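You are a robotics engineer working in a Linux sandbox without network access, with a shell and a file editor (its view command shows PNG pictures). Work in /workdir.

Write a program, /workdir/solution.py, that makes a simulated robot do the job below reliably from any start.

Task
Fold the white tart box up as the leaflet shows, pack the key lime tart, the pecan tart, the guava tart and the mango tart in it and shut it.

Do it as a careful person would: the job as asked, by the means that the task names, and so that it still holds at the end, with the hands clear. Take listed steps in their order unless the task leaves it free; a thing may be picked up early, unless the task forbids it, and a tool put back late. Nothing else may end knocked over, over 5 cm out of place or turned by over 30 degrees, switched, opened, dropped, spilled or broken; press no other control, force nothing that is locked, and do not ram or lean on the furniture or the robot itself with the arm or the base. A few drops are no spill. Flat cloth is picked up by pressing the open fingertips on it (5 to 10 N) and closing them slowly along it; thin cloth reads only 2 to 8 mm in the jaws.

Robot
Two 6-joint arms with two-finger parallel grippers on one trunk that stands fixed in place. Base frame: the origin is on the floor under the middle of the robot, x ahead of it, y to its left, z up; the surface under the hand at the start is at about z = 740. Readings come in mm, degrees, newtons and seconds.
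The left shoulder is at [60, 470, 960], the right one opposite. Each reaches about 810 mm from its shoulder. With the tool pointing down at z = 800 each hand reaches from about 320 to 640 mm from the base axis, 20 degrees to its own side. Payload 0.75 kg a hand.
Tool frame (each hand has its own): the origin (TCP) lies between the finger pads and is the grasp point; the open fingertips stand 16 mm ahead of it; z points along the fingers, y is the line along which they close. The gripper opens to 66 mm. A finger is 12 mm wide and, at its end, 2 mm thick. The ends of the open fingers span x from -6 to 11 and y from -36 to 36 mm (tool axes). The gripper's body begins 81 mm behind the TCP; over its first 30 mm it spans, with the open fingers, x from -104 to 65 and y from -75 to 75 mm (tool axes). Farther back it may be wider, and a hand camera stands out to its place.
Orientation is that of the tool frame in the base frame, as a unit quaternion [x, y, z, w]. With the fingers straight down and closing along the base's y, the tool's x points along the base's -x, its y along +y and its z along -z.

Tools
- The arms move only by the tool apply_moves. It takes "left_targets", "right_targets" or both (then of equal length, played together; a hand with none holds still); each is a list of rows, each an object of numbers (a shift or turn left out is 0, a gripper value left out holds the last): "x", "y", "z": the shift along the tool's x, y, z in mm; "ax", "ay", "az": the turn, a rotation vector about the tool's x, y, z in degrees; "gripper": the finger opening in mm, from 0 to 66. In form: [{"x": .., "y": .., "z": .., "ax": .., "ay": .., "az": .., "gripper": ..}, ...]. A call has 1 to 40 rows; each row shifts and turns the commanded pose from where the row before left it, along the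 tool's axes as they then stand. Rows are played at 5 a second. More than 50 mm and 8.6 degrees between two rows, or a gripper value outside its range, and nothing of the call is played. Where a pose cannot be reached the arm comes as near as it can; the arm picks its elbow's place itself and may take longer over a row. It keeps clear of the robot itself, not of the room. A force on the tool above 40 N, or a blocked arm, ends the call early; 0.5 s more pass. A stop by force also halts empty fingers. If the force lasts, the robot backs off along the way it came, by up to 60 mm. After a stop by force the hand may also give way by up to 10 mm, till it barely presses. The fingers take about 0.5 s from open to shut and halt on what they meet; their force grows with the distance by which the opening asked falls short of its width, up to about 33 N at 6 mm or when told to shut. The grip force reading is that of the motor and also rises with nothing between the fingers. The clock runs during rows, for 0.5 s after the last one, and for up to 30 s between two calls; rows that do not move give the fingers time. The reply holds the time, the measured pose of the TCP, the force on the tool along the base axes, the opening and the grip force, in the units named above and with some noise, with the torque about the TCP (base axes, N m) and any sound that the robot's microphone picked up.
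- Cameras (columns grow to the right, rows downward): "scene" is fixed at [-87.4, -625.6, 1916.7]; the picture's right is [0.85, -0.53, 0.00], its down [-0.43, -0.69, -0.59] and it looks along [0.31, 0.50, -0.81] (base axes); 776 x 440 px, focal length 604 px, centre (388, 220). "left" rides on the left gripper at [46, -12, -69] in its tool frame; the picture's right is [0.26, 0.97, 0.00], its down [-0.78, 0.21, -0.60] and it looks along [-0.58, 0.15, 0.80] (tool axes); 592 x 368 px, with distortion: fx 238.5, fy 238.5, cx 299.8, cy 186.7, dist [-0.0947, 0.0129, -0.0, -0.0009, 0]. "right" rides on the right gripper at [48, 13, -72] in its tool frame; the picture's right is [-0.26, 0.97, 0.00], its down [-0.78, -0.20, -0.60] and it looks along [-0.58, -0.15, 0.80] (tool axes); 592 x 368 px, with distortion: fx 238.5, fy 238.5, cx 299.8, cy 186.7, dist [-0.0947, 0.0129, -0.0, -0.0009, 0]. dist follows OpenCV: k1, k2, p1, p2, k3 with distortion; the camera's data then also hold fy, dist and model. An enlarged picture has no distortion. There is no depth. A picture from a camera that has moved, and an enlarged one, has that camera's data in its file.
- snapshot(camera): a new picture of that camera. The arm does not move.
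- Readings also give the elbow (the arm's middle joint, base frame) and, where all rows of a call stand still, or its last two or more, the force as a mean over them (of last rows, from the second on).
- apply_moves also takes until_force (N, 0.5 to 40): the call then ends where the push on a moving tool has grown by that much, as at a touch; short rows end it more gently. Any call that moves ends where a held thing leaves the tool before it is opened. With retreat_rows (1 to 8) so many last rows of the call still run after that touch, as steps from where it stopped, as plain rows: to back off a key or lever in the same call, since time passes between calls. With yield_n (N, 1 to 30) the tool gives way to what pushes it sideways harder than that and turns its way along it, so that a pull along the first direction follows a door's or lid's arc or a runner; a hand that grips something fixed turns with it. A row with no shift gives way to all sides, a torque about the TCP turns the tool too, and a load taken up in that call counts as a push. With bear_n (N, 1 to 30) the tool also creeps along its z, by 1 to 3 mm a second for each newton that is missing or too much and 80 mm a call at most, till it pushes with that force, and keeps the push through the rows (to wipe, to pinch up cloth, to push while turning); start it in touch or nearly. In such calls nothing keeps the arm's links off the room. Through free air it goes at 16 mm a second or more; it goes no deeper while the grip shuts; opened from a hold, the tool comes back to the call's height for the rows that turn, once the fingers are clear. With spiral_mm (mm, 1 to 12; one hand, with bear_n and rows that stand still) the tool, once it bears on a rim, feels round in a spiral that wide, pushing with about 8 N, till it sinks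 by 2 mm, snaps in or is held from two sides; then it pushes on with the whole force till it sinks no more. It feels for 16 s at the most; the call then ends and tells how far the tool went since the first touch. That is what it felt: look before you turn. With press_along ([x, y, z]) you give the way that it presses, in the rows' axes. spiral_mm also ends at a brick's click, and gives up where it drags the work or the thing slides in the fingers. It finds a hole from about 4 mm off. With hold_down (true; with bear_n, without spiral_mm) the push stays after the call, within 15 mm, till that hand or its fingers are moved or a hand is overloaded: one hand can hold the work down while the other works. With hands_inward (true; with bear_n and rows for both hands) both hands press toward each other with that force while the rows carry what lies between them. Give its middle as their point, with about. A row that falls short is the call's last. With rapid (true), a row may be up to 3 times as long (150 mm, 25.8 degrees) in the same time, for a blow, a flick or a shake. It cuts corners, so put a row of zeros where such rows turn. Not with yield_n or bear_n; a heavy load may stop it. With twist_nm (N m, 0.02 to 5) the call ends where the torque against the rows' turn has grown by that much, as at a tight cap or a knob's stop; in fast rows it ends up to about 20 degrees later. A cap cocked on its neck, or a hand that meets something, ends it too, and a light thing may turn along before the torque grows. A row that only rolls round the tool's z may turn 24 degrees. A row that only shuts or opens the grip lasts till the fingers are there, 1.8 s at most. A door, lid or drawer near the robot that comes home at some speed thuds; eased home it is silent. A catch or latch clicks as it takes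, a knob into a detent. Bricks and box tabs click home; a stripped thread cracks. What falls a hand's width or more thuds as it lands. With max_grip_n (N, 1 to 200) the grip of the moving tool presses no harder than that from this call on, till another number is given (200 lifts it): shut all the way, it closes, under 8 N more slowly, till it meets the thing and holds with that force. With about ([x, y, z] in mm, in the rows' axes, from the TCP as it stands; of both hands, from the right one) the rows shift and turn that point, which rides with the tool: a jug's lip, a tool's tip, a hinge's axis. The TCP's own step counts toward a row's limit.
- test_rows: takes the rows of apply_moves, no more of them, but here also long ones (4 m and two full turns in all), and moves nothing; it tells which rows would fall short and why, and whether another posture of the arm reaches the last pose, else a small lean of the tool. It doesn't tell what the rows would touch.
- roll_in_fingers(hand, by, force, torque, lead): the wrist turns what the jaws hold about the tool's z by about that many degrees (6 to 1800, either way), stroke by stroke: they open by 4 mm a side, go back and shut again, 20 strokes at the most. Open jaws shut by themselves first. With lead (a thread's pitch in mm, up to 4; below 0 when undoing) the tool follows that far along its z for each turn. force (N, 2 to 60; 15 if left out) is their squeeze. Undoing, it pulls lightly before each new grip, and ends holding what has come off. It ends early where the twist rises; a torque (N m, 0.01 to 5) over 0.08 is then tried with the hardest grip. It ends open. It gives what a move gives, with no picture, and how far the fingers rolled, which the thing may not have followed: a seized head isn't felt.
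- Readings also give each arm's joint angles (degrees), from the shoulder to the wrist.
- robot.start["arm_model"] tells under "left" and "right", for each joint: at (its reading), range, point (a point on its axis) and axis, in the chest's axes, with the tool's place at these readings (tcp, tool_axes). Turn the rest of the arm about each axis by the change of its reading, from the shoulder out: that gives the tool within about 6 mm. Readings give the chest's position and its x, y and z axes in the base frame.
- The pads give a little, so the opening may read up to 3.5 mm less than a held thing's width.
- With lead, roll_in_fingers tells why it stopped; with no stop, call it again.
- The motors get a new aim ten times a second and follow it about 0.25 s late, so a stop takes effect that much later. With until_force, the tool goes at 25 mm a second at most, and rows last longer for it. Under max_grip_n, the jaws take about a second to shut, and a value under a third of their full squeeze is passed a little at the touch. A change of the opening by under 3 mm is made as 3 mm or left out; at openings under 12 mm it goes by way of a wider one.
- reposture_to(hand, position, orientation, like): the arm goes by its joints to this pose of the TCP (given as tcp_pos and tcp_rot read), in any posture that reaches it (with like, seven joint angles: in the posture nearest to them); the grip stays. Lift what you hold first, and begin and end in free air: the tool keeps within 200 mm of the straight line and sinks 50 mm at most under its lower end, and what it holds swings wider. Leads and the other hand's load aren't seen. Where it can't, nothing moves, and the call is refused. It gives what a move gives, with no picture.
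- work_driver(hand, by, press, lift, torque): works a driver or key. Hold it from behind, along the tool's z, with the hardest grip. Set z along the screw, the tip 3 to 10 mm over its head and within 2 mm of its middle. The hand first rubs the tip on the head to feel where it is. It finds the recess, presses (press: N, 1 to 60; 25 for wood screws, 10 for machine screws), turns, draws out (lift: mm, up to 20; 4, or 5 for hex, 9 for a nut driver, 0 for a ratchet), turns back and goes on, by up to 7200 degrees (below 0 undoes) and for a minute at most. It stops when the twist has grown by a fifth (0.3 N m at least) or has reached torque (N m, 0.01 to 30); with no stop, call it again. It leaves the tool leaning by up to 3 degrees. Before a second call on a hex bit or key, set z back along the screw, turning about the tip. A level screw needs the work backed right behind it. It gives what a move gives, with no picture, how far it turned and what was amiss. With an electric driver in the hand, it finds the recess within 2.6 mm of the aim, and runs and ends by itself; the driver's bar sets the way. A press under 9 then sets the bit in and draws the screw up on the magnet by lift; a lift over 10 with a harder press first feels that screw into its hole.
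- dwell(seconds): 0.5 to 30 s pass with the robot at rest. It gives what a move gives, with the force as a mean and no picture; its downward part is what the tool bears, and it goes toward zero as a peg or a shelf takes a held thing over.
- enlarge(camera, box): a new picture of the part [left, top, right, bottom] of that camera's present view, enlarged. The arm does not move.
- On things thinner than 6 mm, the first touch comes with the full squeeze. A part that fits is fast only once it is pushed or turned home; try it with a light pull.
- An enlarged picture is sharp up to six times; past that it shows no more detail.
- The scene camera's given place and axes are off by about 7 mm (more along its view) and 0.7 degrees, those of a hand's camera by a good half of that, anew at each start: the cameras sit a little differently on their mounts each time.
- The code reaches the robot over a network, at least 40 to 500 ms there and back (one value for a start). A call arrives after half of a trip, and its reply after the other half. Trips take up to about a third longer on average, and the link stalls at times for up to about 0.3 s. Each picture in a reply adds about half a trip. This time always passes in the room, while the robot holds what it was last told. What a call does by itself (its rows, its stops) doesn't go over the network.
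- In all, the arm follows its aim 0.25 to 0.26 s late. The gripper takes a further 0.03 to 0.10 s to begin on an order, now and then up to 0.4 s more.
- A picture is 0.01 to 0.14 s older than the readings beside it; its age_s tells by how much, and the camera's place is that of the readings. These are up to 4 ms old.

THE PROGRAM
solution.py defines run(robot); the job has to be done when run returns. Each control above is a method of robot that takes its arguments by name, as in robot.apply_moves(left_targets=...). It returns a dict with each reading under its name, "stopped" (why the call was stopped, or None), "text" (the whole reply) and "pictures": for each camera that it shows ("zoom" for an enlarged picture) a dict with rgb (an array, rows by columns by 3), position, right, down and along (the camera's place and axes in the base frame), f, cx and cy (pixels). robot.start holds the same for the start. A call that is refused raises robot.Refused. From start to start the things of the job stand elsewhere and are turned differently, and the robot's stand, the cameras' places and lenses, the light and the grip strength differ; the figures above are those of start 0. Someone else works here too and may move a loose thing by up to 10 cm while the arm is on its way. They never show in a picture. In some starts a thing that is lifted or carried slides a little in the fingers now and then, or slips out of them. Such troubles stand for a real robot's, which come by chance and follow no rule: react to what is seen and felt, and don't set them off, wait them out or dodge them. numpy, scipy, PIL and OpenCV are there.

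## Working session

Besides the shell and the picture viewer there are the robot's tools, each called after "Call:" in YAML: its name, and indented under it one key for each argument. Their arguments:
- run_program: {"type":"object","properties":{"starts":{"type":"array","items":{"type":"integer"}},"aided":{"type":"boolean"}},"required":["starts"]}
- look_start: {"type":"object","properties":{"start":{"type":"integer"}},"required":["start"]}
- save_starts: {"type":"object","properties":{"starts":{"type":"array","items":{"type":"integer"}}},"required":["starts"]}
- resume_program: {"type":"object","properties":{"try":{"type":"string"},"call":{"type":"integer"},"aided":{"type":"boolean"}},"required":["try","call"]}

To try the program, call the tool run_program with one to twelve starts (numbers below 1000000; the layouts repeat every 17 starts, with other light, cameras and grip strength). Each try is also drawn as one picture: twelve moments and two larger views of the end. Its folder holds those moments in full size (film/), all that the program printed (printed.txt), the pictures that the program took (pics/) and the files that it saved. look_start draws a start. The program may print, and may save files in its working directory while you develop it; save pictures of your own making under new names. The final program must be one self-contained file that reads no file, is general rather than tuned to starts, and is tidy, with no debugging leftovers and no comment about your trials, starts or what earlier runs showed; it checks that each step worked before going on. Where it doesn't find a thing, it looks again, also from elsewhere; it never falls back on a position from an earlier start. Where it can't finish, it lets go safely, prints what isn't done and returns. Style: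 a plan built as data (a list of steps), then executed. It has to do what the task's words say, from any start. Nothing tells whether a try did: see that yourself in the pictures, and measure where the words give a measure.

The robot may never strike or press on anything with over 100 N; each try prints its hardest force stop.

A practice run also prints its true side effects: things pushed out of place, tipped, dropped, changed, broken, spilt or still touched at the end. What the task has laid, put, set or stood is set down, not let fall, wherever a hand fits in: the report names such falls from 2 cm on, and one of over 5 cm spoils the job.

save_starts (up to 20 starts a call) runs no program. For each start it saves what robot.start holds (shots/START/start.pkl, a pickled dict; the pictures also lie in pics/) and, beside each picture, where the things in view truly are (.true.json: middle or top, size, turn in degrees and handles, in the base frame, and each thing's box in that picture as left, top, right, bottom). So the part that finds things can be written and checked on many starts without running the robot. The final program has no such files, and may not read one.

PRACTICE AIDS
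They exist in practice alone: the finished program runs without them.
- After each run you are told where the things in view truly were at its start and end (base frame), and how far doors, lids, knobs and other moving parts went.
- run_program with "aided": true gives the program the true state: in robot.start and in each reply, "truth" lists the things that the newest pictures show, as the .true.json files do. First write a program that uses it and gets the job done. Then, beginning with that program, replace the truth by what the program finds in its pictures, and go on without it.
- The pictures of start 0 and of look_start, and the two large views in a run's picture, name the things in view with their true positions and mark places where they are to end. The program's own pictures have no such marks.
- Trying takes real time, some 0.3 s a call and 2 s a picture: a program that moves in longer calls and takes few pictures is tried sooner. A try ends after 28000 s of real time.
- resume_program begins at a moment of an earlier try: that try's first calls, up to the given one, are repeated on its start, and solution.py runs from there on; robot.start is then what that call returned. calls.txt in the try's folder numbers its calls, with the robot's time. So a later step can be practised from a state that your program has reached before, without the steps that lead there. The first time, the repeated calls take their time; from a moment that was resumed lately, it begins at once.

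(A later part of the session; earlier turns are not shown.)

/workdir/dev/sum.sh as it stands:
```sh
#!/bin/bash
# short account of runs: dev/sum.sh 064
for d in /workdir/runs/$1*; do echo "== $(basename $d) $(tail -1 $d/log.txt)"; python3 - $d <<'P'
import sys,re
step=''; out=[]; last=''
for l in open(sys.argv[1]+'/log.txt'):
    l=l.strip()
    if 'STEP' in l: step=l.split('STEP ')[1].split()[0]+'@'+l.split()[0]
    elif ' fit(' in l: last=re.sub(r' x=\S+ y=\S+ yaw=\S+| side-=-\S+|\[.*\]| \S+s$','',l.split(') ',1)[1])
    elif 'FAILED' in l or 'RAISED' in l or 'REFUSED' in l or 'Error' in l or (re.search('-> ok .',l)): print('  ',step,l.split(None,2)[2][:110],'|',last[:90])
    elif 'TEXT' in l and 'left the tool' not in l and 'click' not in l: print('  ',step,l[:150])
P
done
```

Call:
run_program:
  starts: [103,104,106,110,113,116,119,122,126,132,134]
  aided: true

```text
start 103: the program ran to its end; ended at 1078 s after 516 calls; force stops 1, the hardest at 44 N; side effects: none; picture: runs/076_start103/film.png
truly, at the start (base frame, mm): white tart box middle [334.0, 127.0, 741.0], turned -12.0 degrees; key lime tart middle [432.0, -169.0, 754.0], turned -94.0 degrees; white tart box inside top [334.0, 129.0, 743.0], turned -12.0 degrees; pecan tart middle [426.0, -251.0, 754.0], turned -69.0 degrees; guava tart middle [513.0, -175.0, 754.0], turned -44.0 degrees; mango tart middle [508.0, -256.0, 754.0], turned -19.0 degrees; white tart box front wall middle [312.0, 21.0, 741.0], turned to -0.0 degrees (shut 90.0, open 0.0); white tart box wall top middle [306.0, -8.0, 741.0], turned to -0.0 degrees (shut 90.0, open 0.0); small baking tin middle [470.0, -213.0, 744.0], turned -94.0 degrees; white tart box right side middle [450.0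, 104.0, 741.0], turned to 0.0 degrees (shut 90.0, open 0.0); white tart box right front ear middle [428.0, -2.0, 741.0], turned to -0.0 degrees (shut 90.0, open 0.0); white tart box inner wall middle [300.0, -37.0, 741.0], turned to -0.0 degrees (shut 90.0, open 0.0); white tart box left side middle [218.0, 151.0, 741.0], turned to -0.0 degrees (shut 90.0, open 0.0); white tart box left front ear middle [197.0, 45.0, 741.0], turned to -0.0 degrees (shut 90.0, open 0.0); white tart box back wall middle [355.0, 233.0, 741.0], turned to -0.0 degrees (shut 90.0, open 0.0); white tart box right back ear middle [471.0, 209.0, 741.0], turned to 0.0 degrees (shut 90.0, open 0.0)
truly, at the end (base frame, mm): white tart box inside top [343.0, 12.0, 743.0], turned -12.0 degrees; small baking tin middle [470.0, -213.0, 744.0], turned -94.0 degrees; white tart box wall top middle [327.0, -66.0, 794.0], turned to 94.2 degrees (shut 90.0, open 0.0); white tart box back wall middle [360.0, 91.0, 768.0], turned to 87.7 degrees (shut 90.0, open 0.0); white tart box front wall middle [327.0, -70.0, 768.0], turned to 89.5 degrees (shut 90.0, open 0.0); white tart box inner wall middle [328.0, -63.0, 768.0], turned to 85.0 degrees (shut 90.0, open 0.0); white tart box lid flap middle [329.0, -58.0, 769.0], turned to 86.2 degrees (shut 90.0, open 0.0)
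truly, parts that move: white tart box front wall turns from 90 (shut) to 0 (open) degrees: -0 at the start, -1.8 to 90.5 on the way, 89.5 at the end; white tart box wall top turns from 90 (shut) to 0 (open) degrees: -0 at the start, -0.1 to 97.9 on the way, 94.2 at the end; white tart box right side turns from 90 (shut) to 0 (open) degrees: 0 at the start, 0 to 159.7 on the way, 90 at the end; white tart box right front ear turns from 90 (shut) to 0 (open) degrees: -0 at the start, -74.2 to 150.2 on the way, 89.6 at the end; white tart box inner wall turns from 90 (shut) to 0 (open) degrees: -0 at the start, -0 to 110.8 on the way, 85 at the end; white tart box left side turns from 90 (shut) to 0 (open) degrees: -0 at the start, -0 to 159.3 on the way, 90.2 at the end; white tart box left front ear turns from 90 (shut) to 0 (open) degrees: -0 at the start, -73.1 to 152.4 on the way, 89.6 at the end; white tart box back wall turns from 90 (shut) to 0 (open) degrees: -0 at the start, -1 to 90.5 on the way, 87.7 at the end
roll the inner wall over: stopped in row 1 (left hand): the force on the tool passed its limit at 44 N (the readings are from after the stop); the commanded pose is now the measured one
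ended at step 31, call 516, 1078s, real 1202s, cpu 98s, 248 MB

start 104: the program ran to its end; ended at 1094 s after 509 calls; force stops 0; side effects: none; picture: runs/076_start104/film.png
truly, at the start (base frame, mm): white tart box middle [295.0, 148.0, 741.0], turned 10.0 degrees; key lime tart middle [427.0, -334.0, 754.0], turned 34.0 degrees; white tart box inside top [295.0, 150.0, 743.0], turned 10.0 degrees; pecan tart middle [496.0, -289.0, 754.0], turned 59.0 degrees; guava tart middle [382.0, -266.0, 754.0], turned 84.0 degrees; mango tart middle [450.0, -220.0, 754.0], turned 109.0 degrees; small baking tin middle [439.0, -277.0, 744.0], turned 34.0 degrees; white tart box front wall middle [314.0, 42.0, 741.0], turned to -0.0 degrees (shut 90.0, open 0.0); white tart box wall top middle [320.0, 12.0, 741.0], turned to -0.0 degrees (shut 90.0, open 0.0); white tart box inner wall middle [325.0, -17.0, 741.0], turned to -0.0 degrees (shut 90.0, open 0.0); white tart box left front ear middle [198.0, 21.0, 741.0], turned to -0.0 degrees (shut 90.0, open 0.0); white tart box left side middle [179.0, 127.0, 741.0], turned to 0.0 degrees (shut 90.0, open 0.0); white tart box right front ear middle [430.0, 63.0, 741.0], turned to -0.0 degrees (shut 90.0, open 0.0); white tart box right side middle [411.0, 169.0, 741.0], turned to 0.0 degrees (shut 90.0, open 0.0); white tart box back wall middle [276.0, 255.0, 741.0], turned to -0.0 degrees (shut 90.0, open 0.0); white tart box left back ear middle [160.0, 233.0, 741.0], turned to 0.0 degrees (shut 90.0, open 0.0)
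truly, at the end (base frame, mm): white tart box inside top [355.0, 11.0, 743.0], turned -9.0 degrees; small baking tin middle [439.0, -277.0, 744.0], turned 34.0 degrees; white tart box back wall middle [368.0, 91.0, 768.0], turned to 87.6 degrees (shut 90.0, open 0.0); white tart box wall top middle [342.0, -68.0, 794.0], turned to 93.9 degrees (shut 90.0, open 0.0); white tart box front wall middle [341.0, -71.0, 768.0], turned to 89.5 degrees (shut 90.0, open 0.0); white tart box lid flap middle [343.0, -60.0, 774.0], turned to 87.8 degrees (shut 90.0, open 0.0); white tart box inner wall middle [342.0, -64.0, 768.0], turned to 85.3 degrees (shut 90.0, open 0.0); white tart box lid middle [356.0, 17.0, 795.0], turned to 91.9 degrees (shut 90.0, open 0.0)
truly, parts that move: white tart box front wall turns from 90 (shut) to 0 (open) degrees: -0 at the start, -0.6 to 90.5 on the way, 89.5 at the end; white tart box wall top turns from 90 (shut) to 0 (open) degrees: -0 at the start, -0.1 to 98.4 on the way, 93.9 at the end; white tart box inner wall turns from 90 (shut) to 0 (open) degrees: -0 at the start, -0 to 110.5 on the way, 85.3 at the end; white tart box left front ear turns from 90 (shut) to 0 (open) degrees: -0 at the start, -70.9 to 152.5 on the way, 89.6 at the end; white tart box left side turns from 90 (shut) to 0 (open) degrees: 0 at the start, 0 to 158.6 on the way, 90.3 at the end; white tart box right front ear turns from 90 (shut) to 0 (open) degrees: -0 at the start, -71.7 to 152.1 on the way, 89.6 at the end; white tart box right side turns from 90 (shut) to 0 (open) degrees: 0 at the start, 0 to 158.9 on the way, 90 at the end; white tart box back wall turns from 90 (shut) to 0 (open) degrees: -0 at the start, -0.8 to 90.5 on the way, 87.6 at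 the end
ended at step 31, call 509, 1094s, real 1241s, cpu 96s, 248 MB

start 106: the program ran to its end; ended at 1198 s after 518 calls; force stops 0; side effects: none; picture: runs/076_start106/film.png
truly, at the start (base frame, mm): white tart box middle [425.0, 145.0, 741.0], turned -8.0 degrees; key lime tart middle [466.0, -343.0, 754.0], turned 149.0 degrees; white tart box inside top [425.0, 147.0, 743.0], turned -8.0 degrees; pecan tart middle [395.0, -301.0, 754.0], turned 174.0 degrees; guava tart middle [424.0, -413.0, 754.0], turned -161.0 degrees; mango tart middle [354.0, -372.0, 754.0], turned -136.0 degrees; small baking tin middle [410.0, -357.0, 744.0], turned 149.0 degrees; white tart box left front ear middle [294.0, 54.0, 741.0], turned to -0.0 degrees (shut 90.0, open 0.0); white tart box left side middle [308.0, 161.0, 741.0], turned to 0.0 degrees (shut 90.0, open 0.0); white tart box wall top middle [407.0, 8.0, 741.0], turned to -0.0 degrees (shut 90.0, open 0.0); white tart box front wall middle [411.0, 38.0, 741.0], turned to -0.0 degrees (shut 90.0, open 0.0); white tart box inner wall middle [403.0, -21.0, 741.0], turned to -0.0 degrees (shut 90.0, open 0.0); white tart box left back ear middle [322.0, 267.0, 741.0], turned to 0.0 degrees (shut 90.0, open 0.0); white tart box right front ear middle [528.0, 23.0, 741.0], turned to -0.0 degrees (shut 90.0, open 0.0); white tart box back wall middle [439.0, 253.0, 741.0], turned to -0.0 degrees (shut 90.0, open 0.0); white tart box right side middle [542.0, 130.0, 741.0], turned to 0.0 degrees (shut 90.0, open 0.0)
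truly, at the end (base frame, mm): white tart box inside top [347.0, 29.0, 743.0], turned -7.0 degrees; small baking tin middle [410.0, -357.0, 744.0], turned 149.0 degrees; white tart box back wall middle [357.0, 109.0, 768.0], turned to 87.6 degrees (shut 90.0, open 0.0); white tart box wall top middle [337.0, -51.0, 794.0], turned to 94.1 degrees (shut 90.0, open 0.0); white tart box front wall middle [337.0, -54.0, 768.0], turned to 89.5 degrees (shut 90.0, open 0.0); white tart box lid flap middle [338.0, -43.0, 774.0], turned to 87.7 degrees (shut 90.0, open 0.0); white tart box inner wall middle [338.0, -47.0, 768.0], turned to 85.1 degrees (shut 90.0, open 0.0); white tart box lid middle [348.0, 34.0, 795.0], turned to 91.9 degrees (shut 90.0, open 0.0)
truly, parts that move: white tart box left front ear turns from 90 (shut) to 0 (open) degrees: -0 at the start, -72.7 to 151.5 on the way, 89.6 at the end; white tart box left side turns from 90 (shut) to 0 (open) degrees: 0 at the start, 0 to 159.2 on the way, 89.9 at the end; white tart box wall top turns from 90 (shut) to 0 (open) degrees: -0 at the start, -0.2 to 98.2 on the way, 94.1 at the end; white tart box front wall turns from 90 (shut) to 0 (open) degrees: -0 at the start, -0.4 to 90.5 on the way, 89.5 at the end; white tart box inner wall turns from 90 (shut) to 0 (open) degrees: -0 at the start, -0 to 110.4 on the way, 85.1 at the end; white tart box left back ear turns from 90 (shut) to 0 (open) degrees: 0 at the start, -72.6 to 153.3 on the way, 89.5 at the end; white tart box right front ear turns from 90 (shut) to 0 (open) degrees: -0 at the start, -74.5 to 152.2 on the way, 89.6 at the end; white tart box back wall turns from 90 (shut) to 0 (open) degrees: -0 at the start, -1.4 to 90.5 on the way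, 87.6 at the end
ended at step 31, call 518, 1198s, real 1267s, cpu 101s, 263 MB

start 110: the program ran to its end; ended at 1159 s after 528 calls; force stops 0; side effects: none; picture: runs/076_start110/film.png
truly, at the start (base frame, mm): white tart box middle [410.0, 143.0, 741.0], turned -167.0 degrees; key lime tart middle [540.0, -378.0, 754.0], turned 82.0 degrees; white tart box inside top [410.0, 142.0, 743.0], turned -167.0 degrees; pecan tart middle [552.0, -297.0, 754.0], turned 107.0 degrees; guava tart middle [459.0, -366.0, 754.0], turned 132.0 degrees; mango tart middle [471.0, -285.0, 754.0], turned 157.0 degrees; white tart box right side middle [295.0, 116.0, 741.0], turned to 0.0 degrees (shut 90.0, open 0.0); white tart box right back ear middle [319.0, 12.0, 741.0], turned to 0.0 degrees (shut 90.0, open 0.0); white tart box back wall middle [434.0, 38.0, 741.0], turned to -0.0 degrees (shut 90.0, open 0.0); white tart box right front ear middle [270.0, 221.0, 741.0], turned to -0.0 degrees (shut 90.0, open 0.0); white tart box right lid wing middle [354.0, -90.0, 741.0], turned to 0.0 degrees (shut 90.0, open 0.0); white tart box front wall middle [385.0, 249.0, 741.0], turned to -0.0 degrees (shut 90.0, open 0.0); white tart box lid middle [458.0, -62.0, 741.0], turned to 0.0 degrees (shut 90.0, open 0.0); white tart box left side middle [525.0, 170.0, 741.0], turned to 0.0 degrees (shut 90.0, open 0.0); white tart box wall top middle [378.0, 278.0, 741.0], turned to -0.0 degrees (shut 90.0, open 0.0); white tart box left back ear middle [549.0, 66.0, 741.0], turned to 0.0 degrees (shut 90.0, open 0.0)
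truly, at the end (base frame, mm): white tart box inside top [349.0, 7.0, 743.0], turned -11.0 degrees; small baking tin middle [505.0, -332.0, 744.0], turned 82.0 degrees; white tart box wall top middle [334.0, -71.0, 794.0], turned to 93.9 degrees (shut 90.0, open 0.0); white tart box back wall middle [365.0, 87.0, 768.0], turned to 87.7 degrees (shut 90.0, open 0.0); white tart box front wall middle [333.0, -75.0, 768.0], turned to 89.5 degrees (shut 90.0, open 0.0); white tart box inner wall middle [334.0, -68.0, 768.0], turned to 85.3 degrees (shut 90.0, open 0.0); white tart box lid flap middle [335.0, -63.0, 770.0], turned to 86.6 degrees (shut 90.0, open 0.0)
truly, parts that move: white tart box right side turns from 90 (shut) to 0 (open) degrees: 0 at the start, 0 to 159.6 on the way, 89.9 at the end; white tart box right back ear turns from 90 (shut) to 0 (open) degrees: 0 at the start, -68.4 to 154 on the way, 89.5 at the end; white tart box back wall turns from 90 (shut) to 0 (open) degrees: -0 at the start, -0.8 to 90.5 on the way, 87.7 at the end; white tart box right front ear turns from 90 (shut) to 0 (open) degrees: -0 at the start, -73.8 to 150.8 on the way, 89.6 at the end; white tart box right lid wing turns from 90 (shut) to 0 (open) degrees: 0 at the start, 0 to 160.3 on the way, 92.2 at the end; white tart box front wall turns from 90 (shut) to 0 (open) degrees: -0 at the start, -0 to 90.5 on the way, 89.5 at the end; white tart box lid turns from 90 (shut) to 0 (open) degrees: 0 at the start, -0.6 to 93.2 on the way, 93.2 at the end; white tart box left side turns from 90 (shut) to 0 (open) degrees: 0 at the start, 0 to 159.9 on the way, 89.9 at the end
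ended at step 31, call 528, 1159s, real 1302s, cpu 98s, 248 MB

start 113: the program ran to its end; ended at 1266 s after 577 calls; force stops 0; side effects: none; picture: runs/076_start113/film.png
truly, at the start (base frame, mm): white tart box middle [301.0, 155.0, 741.0], turned -10.0 degrees; key lime tart middle [408.0, -141.0, 754.0], turned -62.0 degrees; white tart box inside top [302.0, 157.0, 743.0], turned -10.0 degrees; pecan tart middle [447.0, -213.0, 754.0], turned -37.0 degrees; guava tart middle [481.0, -102.0, 754.0], turned -12.0 degrees; mango tart middle [519.0, -175.0, 754.0], turned 13.0 degrees; small baking tin middle [464.0, -158.0, 744.0], turned -62.0 degrees; white tart box front wall middle [282.0, 49.0, 741.0], turned to -0.0 degrees (shut 90.0, open 0.0); white tart box right side middle [418.0, 134.0, 741.0], turned to 0.0 degrees (shut 90.0, open 0.0); white tart box right front ear middle [398.0, 28.0, 741.0], turned to -0.0 degrees (shut 90.0, open 0.0); white tart box wall top middle [276.0, 19.0, 741.0], turned to -0.0 degrees (shut 90.0, open 0.0); white tart box inner wall middle [271.0, -10.0, 741.0], turned to -0.0 degrees (shut 90.0, open 0.0); white tart box back wall middle [321.0, 262.0, 741.0], turned to -0.0 degrees (shut 90.0, open 0.0); white tart box left side middle [185.0, 176.0, 741.0], turned to 0.0 degrees (shut 90.0, open 0.0); white tart box right back ear middle [437.0, 240.0, 741.0], turned to 0.0 degrees (shut 90.0, open 0.0); tart box leaflet middle [606.0, 199.0, 873.0], turned -102.0 degrees
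truly, at the end (base frame, mm): white tart box inside top [351.0, 38.0, 743.0], turned -11.0 degrees; white tart box back wall middle [366.0, 118.0, 768.0], turned to 87.6 degrees (shut 90.0, open 0.0); small baking tin middle [465.0, -157.0, 744.0], turned -63.0 degrees; tart box leaflet middle [613.0, 198.0, 873.0], turned -102.0 degrees; white tart box wall top middle [336.0, -41.0, 794.0], turned to 93.9 degrees (shut 90.0, open 0.0); white tart box lid middle [352.0, 44.0, 795.0], turned to 92.3 degrees (shut 90.0, open 0.0); white tart box left lid wing middle [267.0, 56.0, 774.0], turned to 95.0 degrees (shut 90.0, open 0.0); white tart box front wall middle [336.0, -44.0, 768.0], turned to 89.5 degrees (shut 90.0, open 0.0); white tart box left side middle [261.0, 53.0, 768.0], turned to 90.4 degrees (shut 90.0, open 0.0); white tart box inner wall middle [337.0, -37.0, 768.0], turned to 85.3 degrees (shut 90.0, open 0.0); white tart box lid flap middle [338.0, -32.0, 773.0], turned to 87.4 degrees (shut 90.0, open 0.0)
truly, parts that move: white tart box front wall turns from 90 (shut) to 0 (open) degrees: -0 at the start, -2.6 to 90.6 on the way, 89.5 at the end; white tart box right side turns from 90 (shut) to 0 (open) degrees: 0 at the start, 0 to 159.7 on the way, 90 at the end; white tart box right front ear turns from 90 (shut) to 0 (open) degrees: -0 at the start, -74.2 to 151.3 on the way, 89.6 at the end; white tart box wall top turns from 90 (shut) to 0 (open) degrees: -0 at the start, -0.1 to 98.2 on the way, 93.9 at the end; white tart box inner wall turns from 90 (shut) to 0 (open) degrees: -0 at the start, -0 to 110.9 on the way, 85.3 at the end; white tart box back wall turns from 90 (shut) to 0 (open) degrees: -0 at the start, -0.9 to 90.5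 on the way, 87.6 at the end; white tart box left side turns from 90 (shut) to 0 (open) degrees: 0 at the start, 0 to 160.1 on the way, 90.4 at the end; white tart box right back ear turns from 90 (shut) to 0 (open) degrees: 0 at the start, -69.8 to 153.8 on the way, 89.5 at the end
ended at step 31, call 577, 1266s, real 1378s, cpu 111s, 248 MB

start 116: the program ran to its end; ended at 1425 s after 584 calls; force stops 0; side effects: none; picture: runs/076_start116/film.png
truly, at the start (base frame, mm): white tart box middle [502.0, 264.0, 741.0], turned 3.0 degrees; key lime tart middle [340.0, 20.0, 754.0], turned -111.0 degrees; white tart box inside top [502.0, 266.0, 743.0], turned 3.0 degrees; pecan tart middle [310.0, -57.0, 754.0], turned -86.0 degrees; guava tart middle [416.0, -10.0, 754.0], turned -61.0 degrees; mango tart middle [387.0, -86.0, 754.0], turned -36.0 degrees; white tart box left side middle [384.0, 257.0, 741.0], turned to 0.0 degrees (shut 90.0, open 0.0); white tart box left front ear middle [391.0, 150.0, 741.0], turned to -0.0 degrees (shut 90.0, open 0.0); white tart box left back ear middle [379.0, 365.0, 741.0], turned to 0.0 degrees (shut 90.0, open 0.0); white tart box front wall middle [509.0, 156.0, 741.0], turned to -0.0 degrees (shut 90.0, open 0.0); white tart box wall top middle [510.0, 126.0, 741.0], turned to -0.0 degrees (shut 90.0, open 0.0); small baking tin middle [363.0, -33.0, 744.0], turned -111.0 degrees; white tart box inner wall middle [512.0, 97.0, 741.0], turned to -0.0 degrees (shut 90.0, open 0.0); white tart box back wall middle [496.0, 372.0, 741.0], turned to -0.0 degrees (shut 90.0, open 0.0); white tart box left lid wing middle [383.0, 472.0, 741.0], turned to 0.0 degrees (shut 90.0, open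 0.0); white tart box right side middle [620.0, 271.0, 741.0], turned to 0.0 degrees (shut 90.0, open 0.0)
truly, at the end (base frame, mm): white tart box back wall middle [391.0, 249.0, 768.0], turned to 87.6 degrees (shut 90.0, open 0.0); white tart box lid middle [379.0, 175.0, 796.0], turned to 91.6 degrees (shut 90.0, open 0.0); white tart box left lid wing middle [294.0, 185.0, 775.0], turned to 94.2 degrees (shut 90.0, open 0.0); white tart box left side middle [288.0, 182.0, 768.0], turned to 89.9 degrees (shut 90.0, open 0.0); white tart box right side middle [468.0, 153.0, 768.0], turned to 90.0 degrees (shut 90.0, open 0.0); white tart box wall top middle [365.0, 90.0, 794.0], turned to 94.6 degrees (shut 90.0, open 0.0); white tart box lid flap middle [367.0, 98.0, 775.0], turned to 88.0 degrees (shut 90.0, open 0.0); white tart box inner wall middle [366.0, 94.0, 768.0], turned to 84.6 degrees (shut 90.0, open 0.0); white tart box front wall middle [365.0, 87.0, 768.0], turned to 89.5 degrees (shut 90.0, open 0.0)
truly, parts that move: white tart box left side turns from 90 (shut) to 0 (open) degrees: 0 at the start, 0 to 158.8 on the way, 89.9 at the end; white tart box left front ear turns from 90 (shut) to 0 (open) degrees: -0 at the start, -71.2 to 153.5 on the way, 89.6 at the end; white tart box left back ear turns from 90 (shut) to 0 (open) degrees: 0 at the start, -71.2 to 153.7 on the way, 89.5 at the end; white tart box front wall turns from 90 (shut) to 0 (open) degrees: -0 at the start, -2.4 to 90.4 on the way, 89.5 at the end; white tart box wall top turns from 90 (shut) to 0 (open) degrees: -0 at the start, -0.1 to 98 on the way, 94.6 at the end; white tart box inner wall turns from 90 (shut) to 0 (open) degrees: -0 at the start, -0 to 110.4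 on the way, 84.6 at the end; white tart box back wall turns from 90 (shut) to 0 (open) degrees: -0 at the start, -0.6 to 90.5 on the way, 87.6 at the end; white tart box left lid wing turns from 90 (shut) to 0 (open) degrees: 0 at the start, 0 to 162.2 on the way, 94.2 at the end
ended at step 31, call 584, 1425s, real 1473s, cpu 105s, 248 MB

start 119: the program ran to its end; ended at 1124 s after 517 calls; force stops 0; side effects: none; picture: runs/076_start119/film.png
truly, at the start (base frame, mm): white tart box middle [299.0, 94.0, 741.0], turned -17.0 degrees; key lime tart middle [304.0, -349.0, 754.0], turned 11.0 degrees; white tart box inside top [300.0, 95.0, 743.0], turned -17.0 degrees; pecan tart middle [385.0, -333.0, 754.0], turned 36.0 degrees; guava tart middle [288.0, -269.0, 754.0], turned 61.0 degrees; mango tart middle [368.0, -252.0, 754.0], turned 86.0 degrees; white tart box front wall middle [268.0, -10.0, 741.0], turned to -0.0 degrees (shut 90.0, open 0.0); white tart box wall top middle [260.0, -39.0, 741.0], turned to -0.0 degrees (shut 90.0, open 0.0); white tart box inner wall middle [251.0, -67.0, 741.0], turned to -0.0 degrees (shut 90.0, open 0.0); white tart box right front ear middle [382.0, -43.0, 741.0], turned to -0.0 degrees (shut 90.0, open 0.0); white tart box right side middle [413.0, 60.0, 741.0], turned to 0.0 degrees (shut 90.0, open 0.0); white tart box left side middle [186.0, 128.0, 741.0], turned to -0.0 degrees (shut 90.0, open 0.0); white tart box back wall middle [330.0, 198.0, 741.0], turned to -0.0 degrees (shut 90.0, open 0.0); small baking tin middle [336.0, -301.0, 744.0], turned 11.0 degrees; white tart box right back ear middle [443.0, 163.0, 741.0], turned to 0.0 degrees (shut 90.0, open 0.0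); white tart box left back ear middle [217.0, 231.0, 741.0], turned to 0.0 degrees (shut 90.0, open 0.0)
truly, at the end (base frame, mm): white tart box inside top [351.0, 12.0, 743.0], turned -8.0 degrees; small baking tin middle [336.0, -301.0, 744.0], turned 11.0 degrees; white tart box back wall middle [363.0, 92.0, 768.0], turned to 87.6 degrees (shut 90.0, open 0.0); white tart box wall top middle [339.0, -68.0, 794.0], turned to 94.1 degrees (shut 90.0, open 0.0); white tart box front wall middle [339.0, -71.0, 768.0], turned to 89.5 degrees (shut 90.0, open 0.0); white tart box lid flap middle [340.0, -59.0, 773.0], turned to 87.6 degrees (shut 90.0, open 0.0); white tart box inner wall middle [340.0, -64.0, 768.0], turned to 85.1 degrees (shut 90.0, open 0.0); white tart box lid middle [352.0, 17.0, 795.0], turned to 92.1 degrees (shut 90.0, open 0.0)
truly, parts that move: white tart box front wall turns from 90 (shut) to 0 (open) degrees: -0 at the start, -1.4 to 90.5 on the way, 89.5 at the end; white tart box wall top turns from 90 (shut) to 0 (open) degrees: -0 at the start, -0.1 to 97.9 on the way, 94.1 at the end; white tart box inner wall turns from 90 (shut) to 0 (open) degrees: -0 at the start, -0 to 110.8 on the way, 85.1 at the end; white tart box right front ear turns from 90 (shut) to 0 (open) degrees: -0 at the start, -75.3 to 149.2 on the way, 89.6 at the end; white tart box right side turns from 90 (shut) to 0 (open) degrees: 0 at the start, 0 to 160.1 on the way, 90 at the end; white tart box left side turns from 90 (shut) to 0 (open) degrees: -0 at the start, -0 to 158.6 on the way, 89.9 at the end; white tart box back wall turns from 90 (shut) to 0 (open) degrees: -0 at the start, -1.4 to 90.5 on the way, 87.6 at the end; white tart box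 right back ear turns from 90 (shut) to 0 (open) degrees: 0 at the start, -71.1 to 150.9 on the way, 89.5 at the end
ended at step 31, call 517, 1124s, real 1257s, cpu 103s, 255 MB

start 122: the program ran to its end; ended at 1117 s after 519 calls; force stops 0; side effects: none; picture: runs/076_start122/film.png
truly, at the start (base frame, mm): white tart box middle [311.0, 51.0, 741.0], turned 20.0 degrees; key lime tart middle [386.0, -344.0, 754.0], turned 90.0 degrees; white tart box inside top [311.0, 53.0, 743.0], turned 20.0 degrees; pecan tart middle [385.0, -262.0, 754.0], turned 115.0 degrees; guava tart middle [304.0, -344.0, 754.0], turned 140.0 degrees; mango tart middle [303.0, -262.0, 754.0], turned 165.0 degrees; white tart box front wall middle [349.0, -50.0, 741.0], turned to -0.0 degrees (shut 90.0, open 0.0); white tart box wall top middle [359.0, -78.0, 741.0], turned to -0.0 degrees (shut 90.0, open 0.0); white tart box left front ear middle [238.0, -90.0, 741.0], turned to -0.0 degrees (shut 90.0, open 0.0); white tart box left side middle [200.0, 10.0, 741.0], turned to 0.0 degrees (shut 90.0, open 0.0); white tart box inner wall middle [369.0, -106.0, 741.0], turned to -0.0 degrees (shut 90.0, open 0.0); white tart box right front ear middle [459.0, -9.0, 741.0], turned to -0.0 degrees (shut 90.0, open 0.0); white tart box right side middle [422.0, 92.0, 741.0], turned to 0.0 degrees (shut 90.0, open 0.0); white tart box back wall middle [274.0, 153.0, 741.0], turned to -0.0 degrees (shut 90.0, open 0.0); white tart box left back ear middle [163.0, 111.0, 741.0], turned to 0.0 degrees (shut 90.0, open 0.0); white tart box right back ear middle [385.0, 193.0, 741.0], turned to 0.0 degrees (shut 90.0, open 0.0)
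truly, at the end (base frame, mm): white tart box inside top [349.0, 10.0, 743.0], turned -9.0 degrees; small baking tin middle [344.0, -303.0, 744.0], turned 90.0 degrees; white tart box back wall middle [362.0, 90.0, 768.0], turned to 87.6 degrees (shut 90.0, open 0.0); white tart box wall top middle [336.0, -69.0, 794.0], turned to 94.1 degrees (shut 90.0, open 0.0); white tart box front wall middle [335.0, -72.0, 768.0], turned to 89.5 degrees (shut 90.0, open 0.0); white tart box lid flap middle [337.0, -61.0, 774.0], turned to 87.8 degrees (shut 90.0, open 0.0); white tart box inner wall middle [336.0, -65.0, 768.0], turned to 85.2 degrees (shut 90.0, open 0.0); white tart box lid middle [350.0, 16.0, 795.0], turned to 91.8 degrees (shut 90.0, open 0.0)
truly, parts that move: white tart box front wall turns from 90 (shut) to 0 (open) degrees: -0 at the start, -0.1 to 90.5 on the way, 89.5 at the end; white tart box wall top turns from 90 (shut) to 0 (open) degrees: -0 at the start, -0.1 to 98.1 on the way, 94.1 at the end; white tart box left front ear turns from 90 (shut) to 0 (open) degrees: -0 at the start, -72.2 to 152 on the way, 89.6 at the end; white tart box left side turns from 90 (shut) to 0 (open) degrees: 0 at the start, 0 to 159.1 on the way, 89.9 at the end; white tart box inner wall turns from 90 (shut) to 0 (open) degrees: -0 at the start, -0 to 111 on the way, 85.2 at the end; white tart box right front ear turns from 90 (shut) to 0 (open) degrees: -0 at the start, -72.4 to 151.1 on the way, 89.6 at the end; white tart box right side turns from 90 (shut) to 0 (open) degrees: 0 at the start, 0 to 159.1 on the way, 90 at the end; white tart box back wall turns from 90 (shut) to 0 (open) degrees: -0 at the start, -0.4 to 90.5 on the way, 87.6 at the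 end
ended at step 31, call 519, 1117s, real 1239s, cpu 101s, 248 MB

start 126: the program ran to its end; ended at 1256 s after 580 calls; force stops 0; side effects: none; picture: runs/076_start126/film.png
truly, at the start (base frame, mm): white tart box middle [312.0, 229.0, 741.0], turned 13.0 degrees; key lime tart middle [439.0, -184.0, 754.0], turned 96.0 degrees; white tart box inside top [312.0, 231.0, 743.0], turned 13.0 degrees; pecan tart middle [431.0, -102.0, 754.0], turned 121.0 degrees; guava tart middle [358.0, -193.0, 754.0], turned 146.0 degrees; mango tart middle [349.0, -111.0, 754.0], turned 171.0 degrees; small baking tin middle [394.0, -147.0, 744.0], turned 96.0 degrees; white tart box front wall middle [335.0, 123.0, 741.0], turned to -0.0 degrees (shut 90.0, open 0.0); white tart box wall top middle [342.0, 94.0, 741.0], turned to -0.0 degrees (shut 90.0, open 0.0); white tart box inner wall middle [348.0, 66.0, 741.0], turned to -0.0 degrees (shut 90.0, open 0.0); white tart box left front ear middle [220.0, 98.0, 741.0], turned to -0.0 degrees (shut 90.0, open 0.0); white tart box right front ear middle [451.0, 150.0, 741.0], turned to -0.0 degrees (shut 90.0, open 0.0); white tart box left side middle [197.0, 203.0, 741.0], turned to 0.0 degrees (shut 90.0, open 0.0); white tart box right side middle [427.0, 255.0, 741.0], turned to 0.0 degrees (shut 90.0, open 0.0); white tart box back wall middle [288.0, 335.0, 741.0], turned to -0.0 degrees (shut 90.0, open 0.0); white tart box left back ear middle [173.0, 308.0, 741.0], turned to 0.0 degrees (shut 90.0, open 0.0)
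truly, at the end (base frame, mm): white tart box inside top [353.0, 55.0, 743.0], turned -10.0 degrees; white tart box back wall middle [367.0, 135.0, 768.0], turned to 87.5 degrees (shut 90.0, open 0.0); small baking tin middle [397.0, -150.0, 744.0], turned 95.0 degrees; white tart box lid middle [354.0, 60.0, 796.0], turned to 91.0 degrees (shut 90.0, open 0.0); white tart box left lid wing middle [270.0, 72.0, 776.0], turned to 96.2 degrees (shut 90.0, open 0.0); white tart box left side middle [263.0, 70.0, 768.0], turned to 90.4 degrees (shut 90.0, open 0.0); white tart box wall top middle [338.0, -24.0, 794.0], turned to 93.4 degrees (shut 90.0, open 0.0); tart box leaflet middle [717.0, 356.0, 873.0], turned -87.0 degrees
truly, parts that move: white tart box front wall turns from 90 (shut) to 0 (open) degrees: -0 at the start, -2.8 to 90.5 on the way, 89.5 at the end; white tart box wall top turns from 90 (shut) to 0 (open) degrees: -0 at the start, -0.1 to 98.4 on the way, 93.4 at the end; white tart box inner wall turns from 90 (shut) to 0 (open) degrees: -0 at the start, -0 to 111 on the way, 85.8 at the end; white tart box left front ear turns from 90 (shut) to 0 (open) degrees: -0 at the start, -73.8 to 152.9 on the way, 89.6 at the end; white tart box right front ear turns from 90 (shut) to 0 (open) degrees: -0 at the start, -73.7 to 151.4 on the way, 89.6 at the end; white tart box left side turns from 90 (shut) to 0 (open) degrees: 0 at the start, 0 to 159.6 on the way, 90.4 at the end; white tart box right side turns from 90 (shut) to 0 (open) degrees: 0 at the start, 0 to 159.5 on the way, 90 at the end; white tart box back wall turns from 90 (shut) to 0 (open) degrees: -0 at the start, -1.1 to 90.5 on the way, 87.5 at the end
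crease a wing: the box seems to have moved
ended at step 31, call 580, 1255s, real 1359s, cpu 105s, 248 MB

start 132: the program ran to its end; ended at 1084 s after 511 calls; force stops 0; side effects: none; picture: runs/076_start132/film.png
truly, at the start (base frame, mm): white tart box middle [410.0, 72.0, 741.0], turned -7.0 degrees; key lime tart middle [544.0, -239.0, 754.0], turned 113.0 degrees; white tart box inside top [410.0, 74.0, 743.0], turned -7.0 degrees; pecan tart middle [511.0, -164.0, 754.0], turned 138.0 degrees; guava tart middle [469.0, -272.0, 754.0], turned 163.0 degrees; mango tart middle [436.0, -196.0, 754.0], turned -172.0 degrees; small baking tin middle [490.0, -218.0, 744.0], turned 113.0 degrees; white tart box left side middle [292.0, 87.0, 741.0], turned to 0.0 degrees (shut 90.0, open 0.0); white tart box left back ear middle [306.0, 194.0, 741.0], turned to 0.0 degrees (shut 90.0, open 0.0); white tart box inner wall middle [389.0, -94.0, 741.0], turned to -0.0 degrees (shut 90.0, open 0.0); white tart box back wall middle [423.0, 180.0, 741.0], turned to -0.0 degrees (shut 90.0, open 0.0); white tart box left front ear middle [279.0, -20.0, 741.0], turned to -0.0 degrees (shut 90.0, open 0.0); white tart box front wall middle [396.0, -35.0, 741.0], turned to -0.0 degrees (shut 90.0, open 0.0); white tart box wall top middle [392.0, -65.0, 741.0], turned to -0.0 degrees (shut 90.0, open 0.0); white tart box right side middle [527.0, 57.0, 741.0], turned to 0.0 degrees (shut 90.0, open 0.0); white tart box right back ear middle [540.0, 164.0, 741.0], turned to 0.0 degrees (shut 90.0, open 0.0)
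truly, at the end (base frame, mm): white tart box middle [353.0, 18.0, 741.0], turned -8.0 degrees; white tart box inside top [354.0, 20.0, 743.0], turned -8.0 degrees; small baking tin middle [490.0, -218.0, 744.0], turned 113.0 degrees; white tart box back wall middle [365.0, 100.0, 768.0], turned to 87.6 degrees (shut 90.0, open 0.0); white tart box wall top middle [342.0, -60.0, 794.0], turned to 94.4 degrees (shut 90.0, open 0.0); white tart box front wall middle [342.0, -63.0, 768.0], turned to 89.5 degrees (shut 90.0, open 0.0); white tart box inner wall middle [343.0, -56.0, 768.0], turned to 84.8 degrees (shut 90.0, open 0.0); white tart box lid flap middle [344.0, -52.0, 771.0], turned to 87.0 degrees (shut 90.0, open 0.0); white tart box lid middle [354.0, 25.0, 794.0], turned to 92.7 degrees (shut 90.0, open 0.0)
truly, parts that move: white tart box left side turns from 90 (shut) to 0 (open) degrees: 0 at the start, 0 to 159.6 on the way, 90.4 at the end; white tart box left back ear turns from 90 (shut) to 0 (open) degrees: 0 at the start, -73.8 to 152.6 on the way, 89.5 at the end; white tart box inner wall turns from 90 (shut) to 0 (open) degrees: -0 at the start, -0 to 109.8 on the way, 84.8 at the end; white tart box back wall turns from 90 (shut) to 0 (open) degrees: -0 at the start, -1.3 to 90.5 on the way, 87.6 at the end; white tart box left front ear turns from 90 (shut) to 0 (open) degrees: -0 at the start, -73.8 to 153.1 on the way, 89.6 at the end; white tart box front wall turns from 90 (shut) to 0 (open) degrees: -0 at the start, -3.2 to 90.5 on the way, 89.5 at the end; white tart box wall top turns from 90 (shut) to 0 (open) degrees: -0 at the start, -0.1 to 98 on the way, 94.4 at the end; white tart box right side turns from 90 (shut) to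 0 (open) degrees: 0 at the start, 0 to 159.6 on the way, 90 at the end
ended at step 31, call 511, 1084s, real 1220s, cpu 94s, 268 MB

start 134: the program ran to its end; ended at 1324 s after 623 calls; force stops 0; side effects: none; picture: runs/076_start134/film.png
truly, at the start (base frame, mm): white tart box middle [333.0, 292.0, 741.0], turned -155.0 degrees; key lime tart middle [408.0, -203.0, 754.0], turned 126.0 degrees; white tart box inside top [333.0, 291.0, 743.0], turned -155.0 degrees; pecan tart middle [360.0, -136.0, 754.0], turned 151.0 degrees; guava tart middle [342.0, -251.0, 754.0], turned 176.0 degrees; mango tart middle [294.0, -184.0, 754.0], turned -159.0 degrees; white tart box right back ear middle [270.0, 145.0, 741.0], turned to 0.0 degrees (shut 90.0, open 0.0); white tart box back wall middle [378.0, 194.0, 741.0], turned to -0.0 degrees (shut 90.0, open 0.0); white tart box right lid wing middle [325.0, 52.0, 741.0], turned to 0.0 degrees (shut 90.0, open 0.0); small baking tin middle [351.0, -193.0, 744.0], turned 126.0 degrees; white tart box lid middle [421.0, 100.0, 741.0], turned to 0.0 degrees (shut 90.0, open 0.0); white tart box right side middle [225.0, 243.0, 741.0], turned to 0.0 degrees (shut 90.0, open 0.0); white tart box lid flap middle [462.0, 11.0, 741.0], turned to 0.0 degrees (shut 90.0, open 0.0); white tart box left back ear middle [485.0, 244.0, 741.0], turned to 0.0 degrees (shut 90.0, open 0.0); white tart box left lid wing middle [520.0, 142.0, 741.0], turned to 0.0 degrees (shut 90.0, open 0.0); white tart box left side middle [440.0, 341.0, 741.0], turned to 0.0 degrees (shut 90.0, open 0.0)
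truly, at the end (base frame, mm): white tart box middle [351.0, 35.0, 741.0], turned -10.0 degrees; white tart box inside top [352.0, 37.0, 743.0], turned -10.0 degrees; small baking tin middle [353.0, -194.0, 744.0], turned 126.0 degrees; tart box leaflet middle [634.0, 401.0, 873.0], turned -72.0 degrees; white tart box back wall middle [366.0, 117.0, 768.0], turned to 87.6 degrees (shut 90.0, open 0.0); white tart box lid middle [353.0, 42.0, 795.0], turned to 92.0 degrees (shut 90.0, open 0.0); white tart box wall top middle [338.0, -42.0, 794.0], turned to 94.3 degrees (shut 90.0, open 0.0); white tart box left lid wing middle [267.0, 54.0, 775.0], turned to 92.8 degrees (shut 90.0, open 0.0); white tart box left side middle [261.0, 51.0, 768.0], turned to 89.9 degrees (shut 90.0, open 0.0); white tart box front wall middle [337.0, -45.0, 768.0], turned to 89.5 degrees (shut 90.0, open 0.0); white tart box lid flap middle [339.0, -34.0, 773.0], turned to 87.6 degrees (shut 90.0, open 0.0); white tart box inner wall middle [339.0, -38.0, 768.0], turned to 85.0 degrees (shut 90.0, open 0.0)
truly, parts that move: white tart box right back ear turns from 90 (shut) to 0 (open) degrees: 0 at the start, -71.5 to 153.5 on the way, 89.5 at the end; white tart box back wall turns from 90 (shut) to 0 (open) degrees: -0 at the start, -0.9 to 90.5 on the way, 87.6 at the end; white tart box right lid wing turns from 90 (shut) to 0 (open) degrees: 0 at the start, -0.1 to 161.5 on the way, 95.1 at the end; white tart box lid turns from 90 (shut) to 0 (open) degrees: 0 at the start, -1.1 to 92 on the way, 92 at the end; white tart box right side turns from 90 (shut) to 0 (open) degrees: 0 at the start, 0 to 160.2 on the way, 90.1 at the end; white tart box lid flap turns from 90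 (shut) to 0 (open) degrees: 0 at the start, -19.7 to 96.5 on the way, 87.6 at the end; white tart box left back ear turns from 90 (shut) to 0 (open) degrees: 0 at the start, -72.5 to 153.4 on the way, 89.5 at the end; white tart box left lid wing turns from 90 (shut) to 0 (open) degrees: 0 at the start, 0 to 160.2 on the way, 92.8 at the end
ended at step 31, call 623, 1324s, real 1461s, cpu 123s, 263 MB
```

```bash
cd /workdir; wc -l src/*; dev/sum.sh 076 | cut -c1-220 | head -60
```

```text
  422 src/a_kin.py
  443 src/b_vision.py
  344 src/c_scripts.py
  302 src/d_work.py
  445 src/e_plan.py
 1956 total
== 076_start103 #516 t=1078 END 31
   15@#241 #251 t=541 TEXT ['stopped in row 1 (left hand): the force on the tool passed its limit at 44 N (the readings are from after the stop); the commanded p
   15@#241 -> FAILED stopped in row 1 (left hand): the force on the tool passed its limit at 44 N (the readings are from  | 0.84/271 front=53.5  err rim=-13.3 inner=+27.7 ear--=+4.6
== 076_start104 #509 t=1094 END 31
== 076_start106 #518 t=1198 END 31
== 076_start110 #528 t=1159 END 31
== 076_start113 #577 t=1266 END 31
== 076_start116 #584 t=1425 END 31
== 076_start119 #517 t=1124 END 31
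== 076_start122 #519 t=1117 END 31
== 076_start126 #580 t=1255 END 31
   22@#397 -> FAILED the box seems to have moved | 0.81/318  err flap=+6.5
== 076_start132 #511 t=1084 END 31
== 076_start134 #623 t=1324 END 31
```

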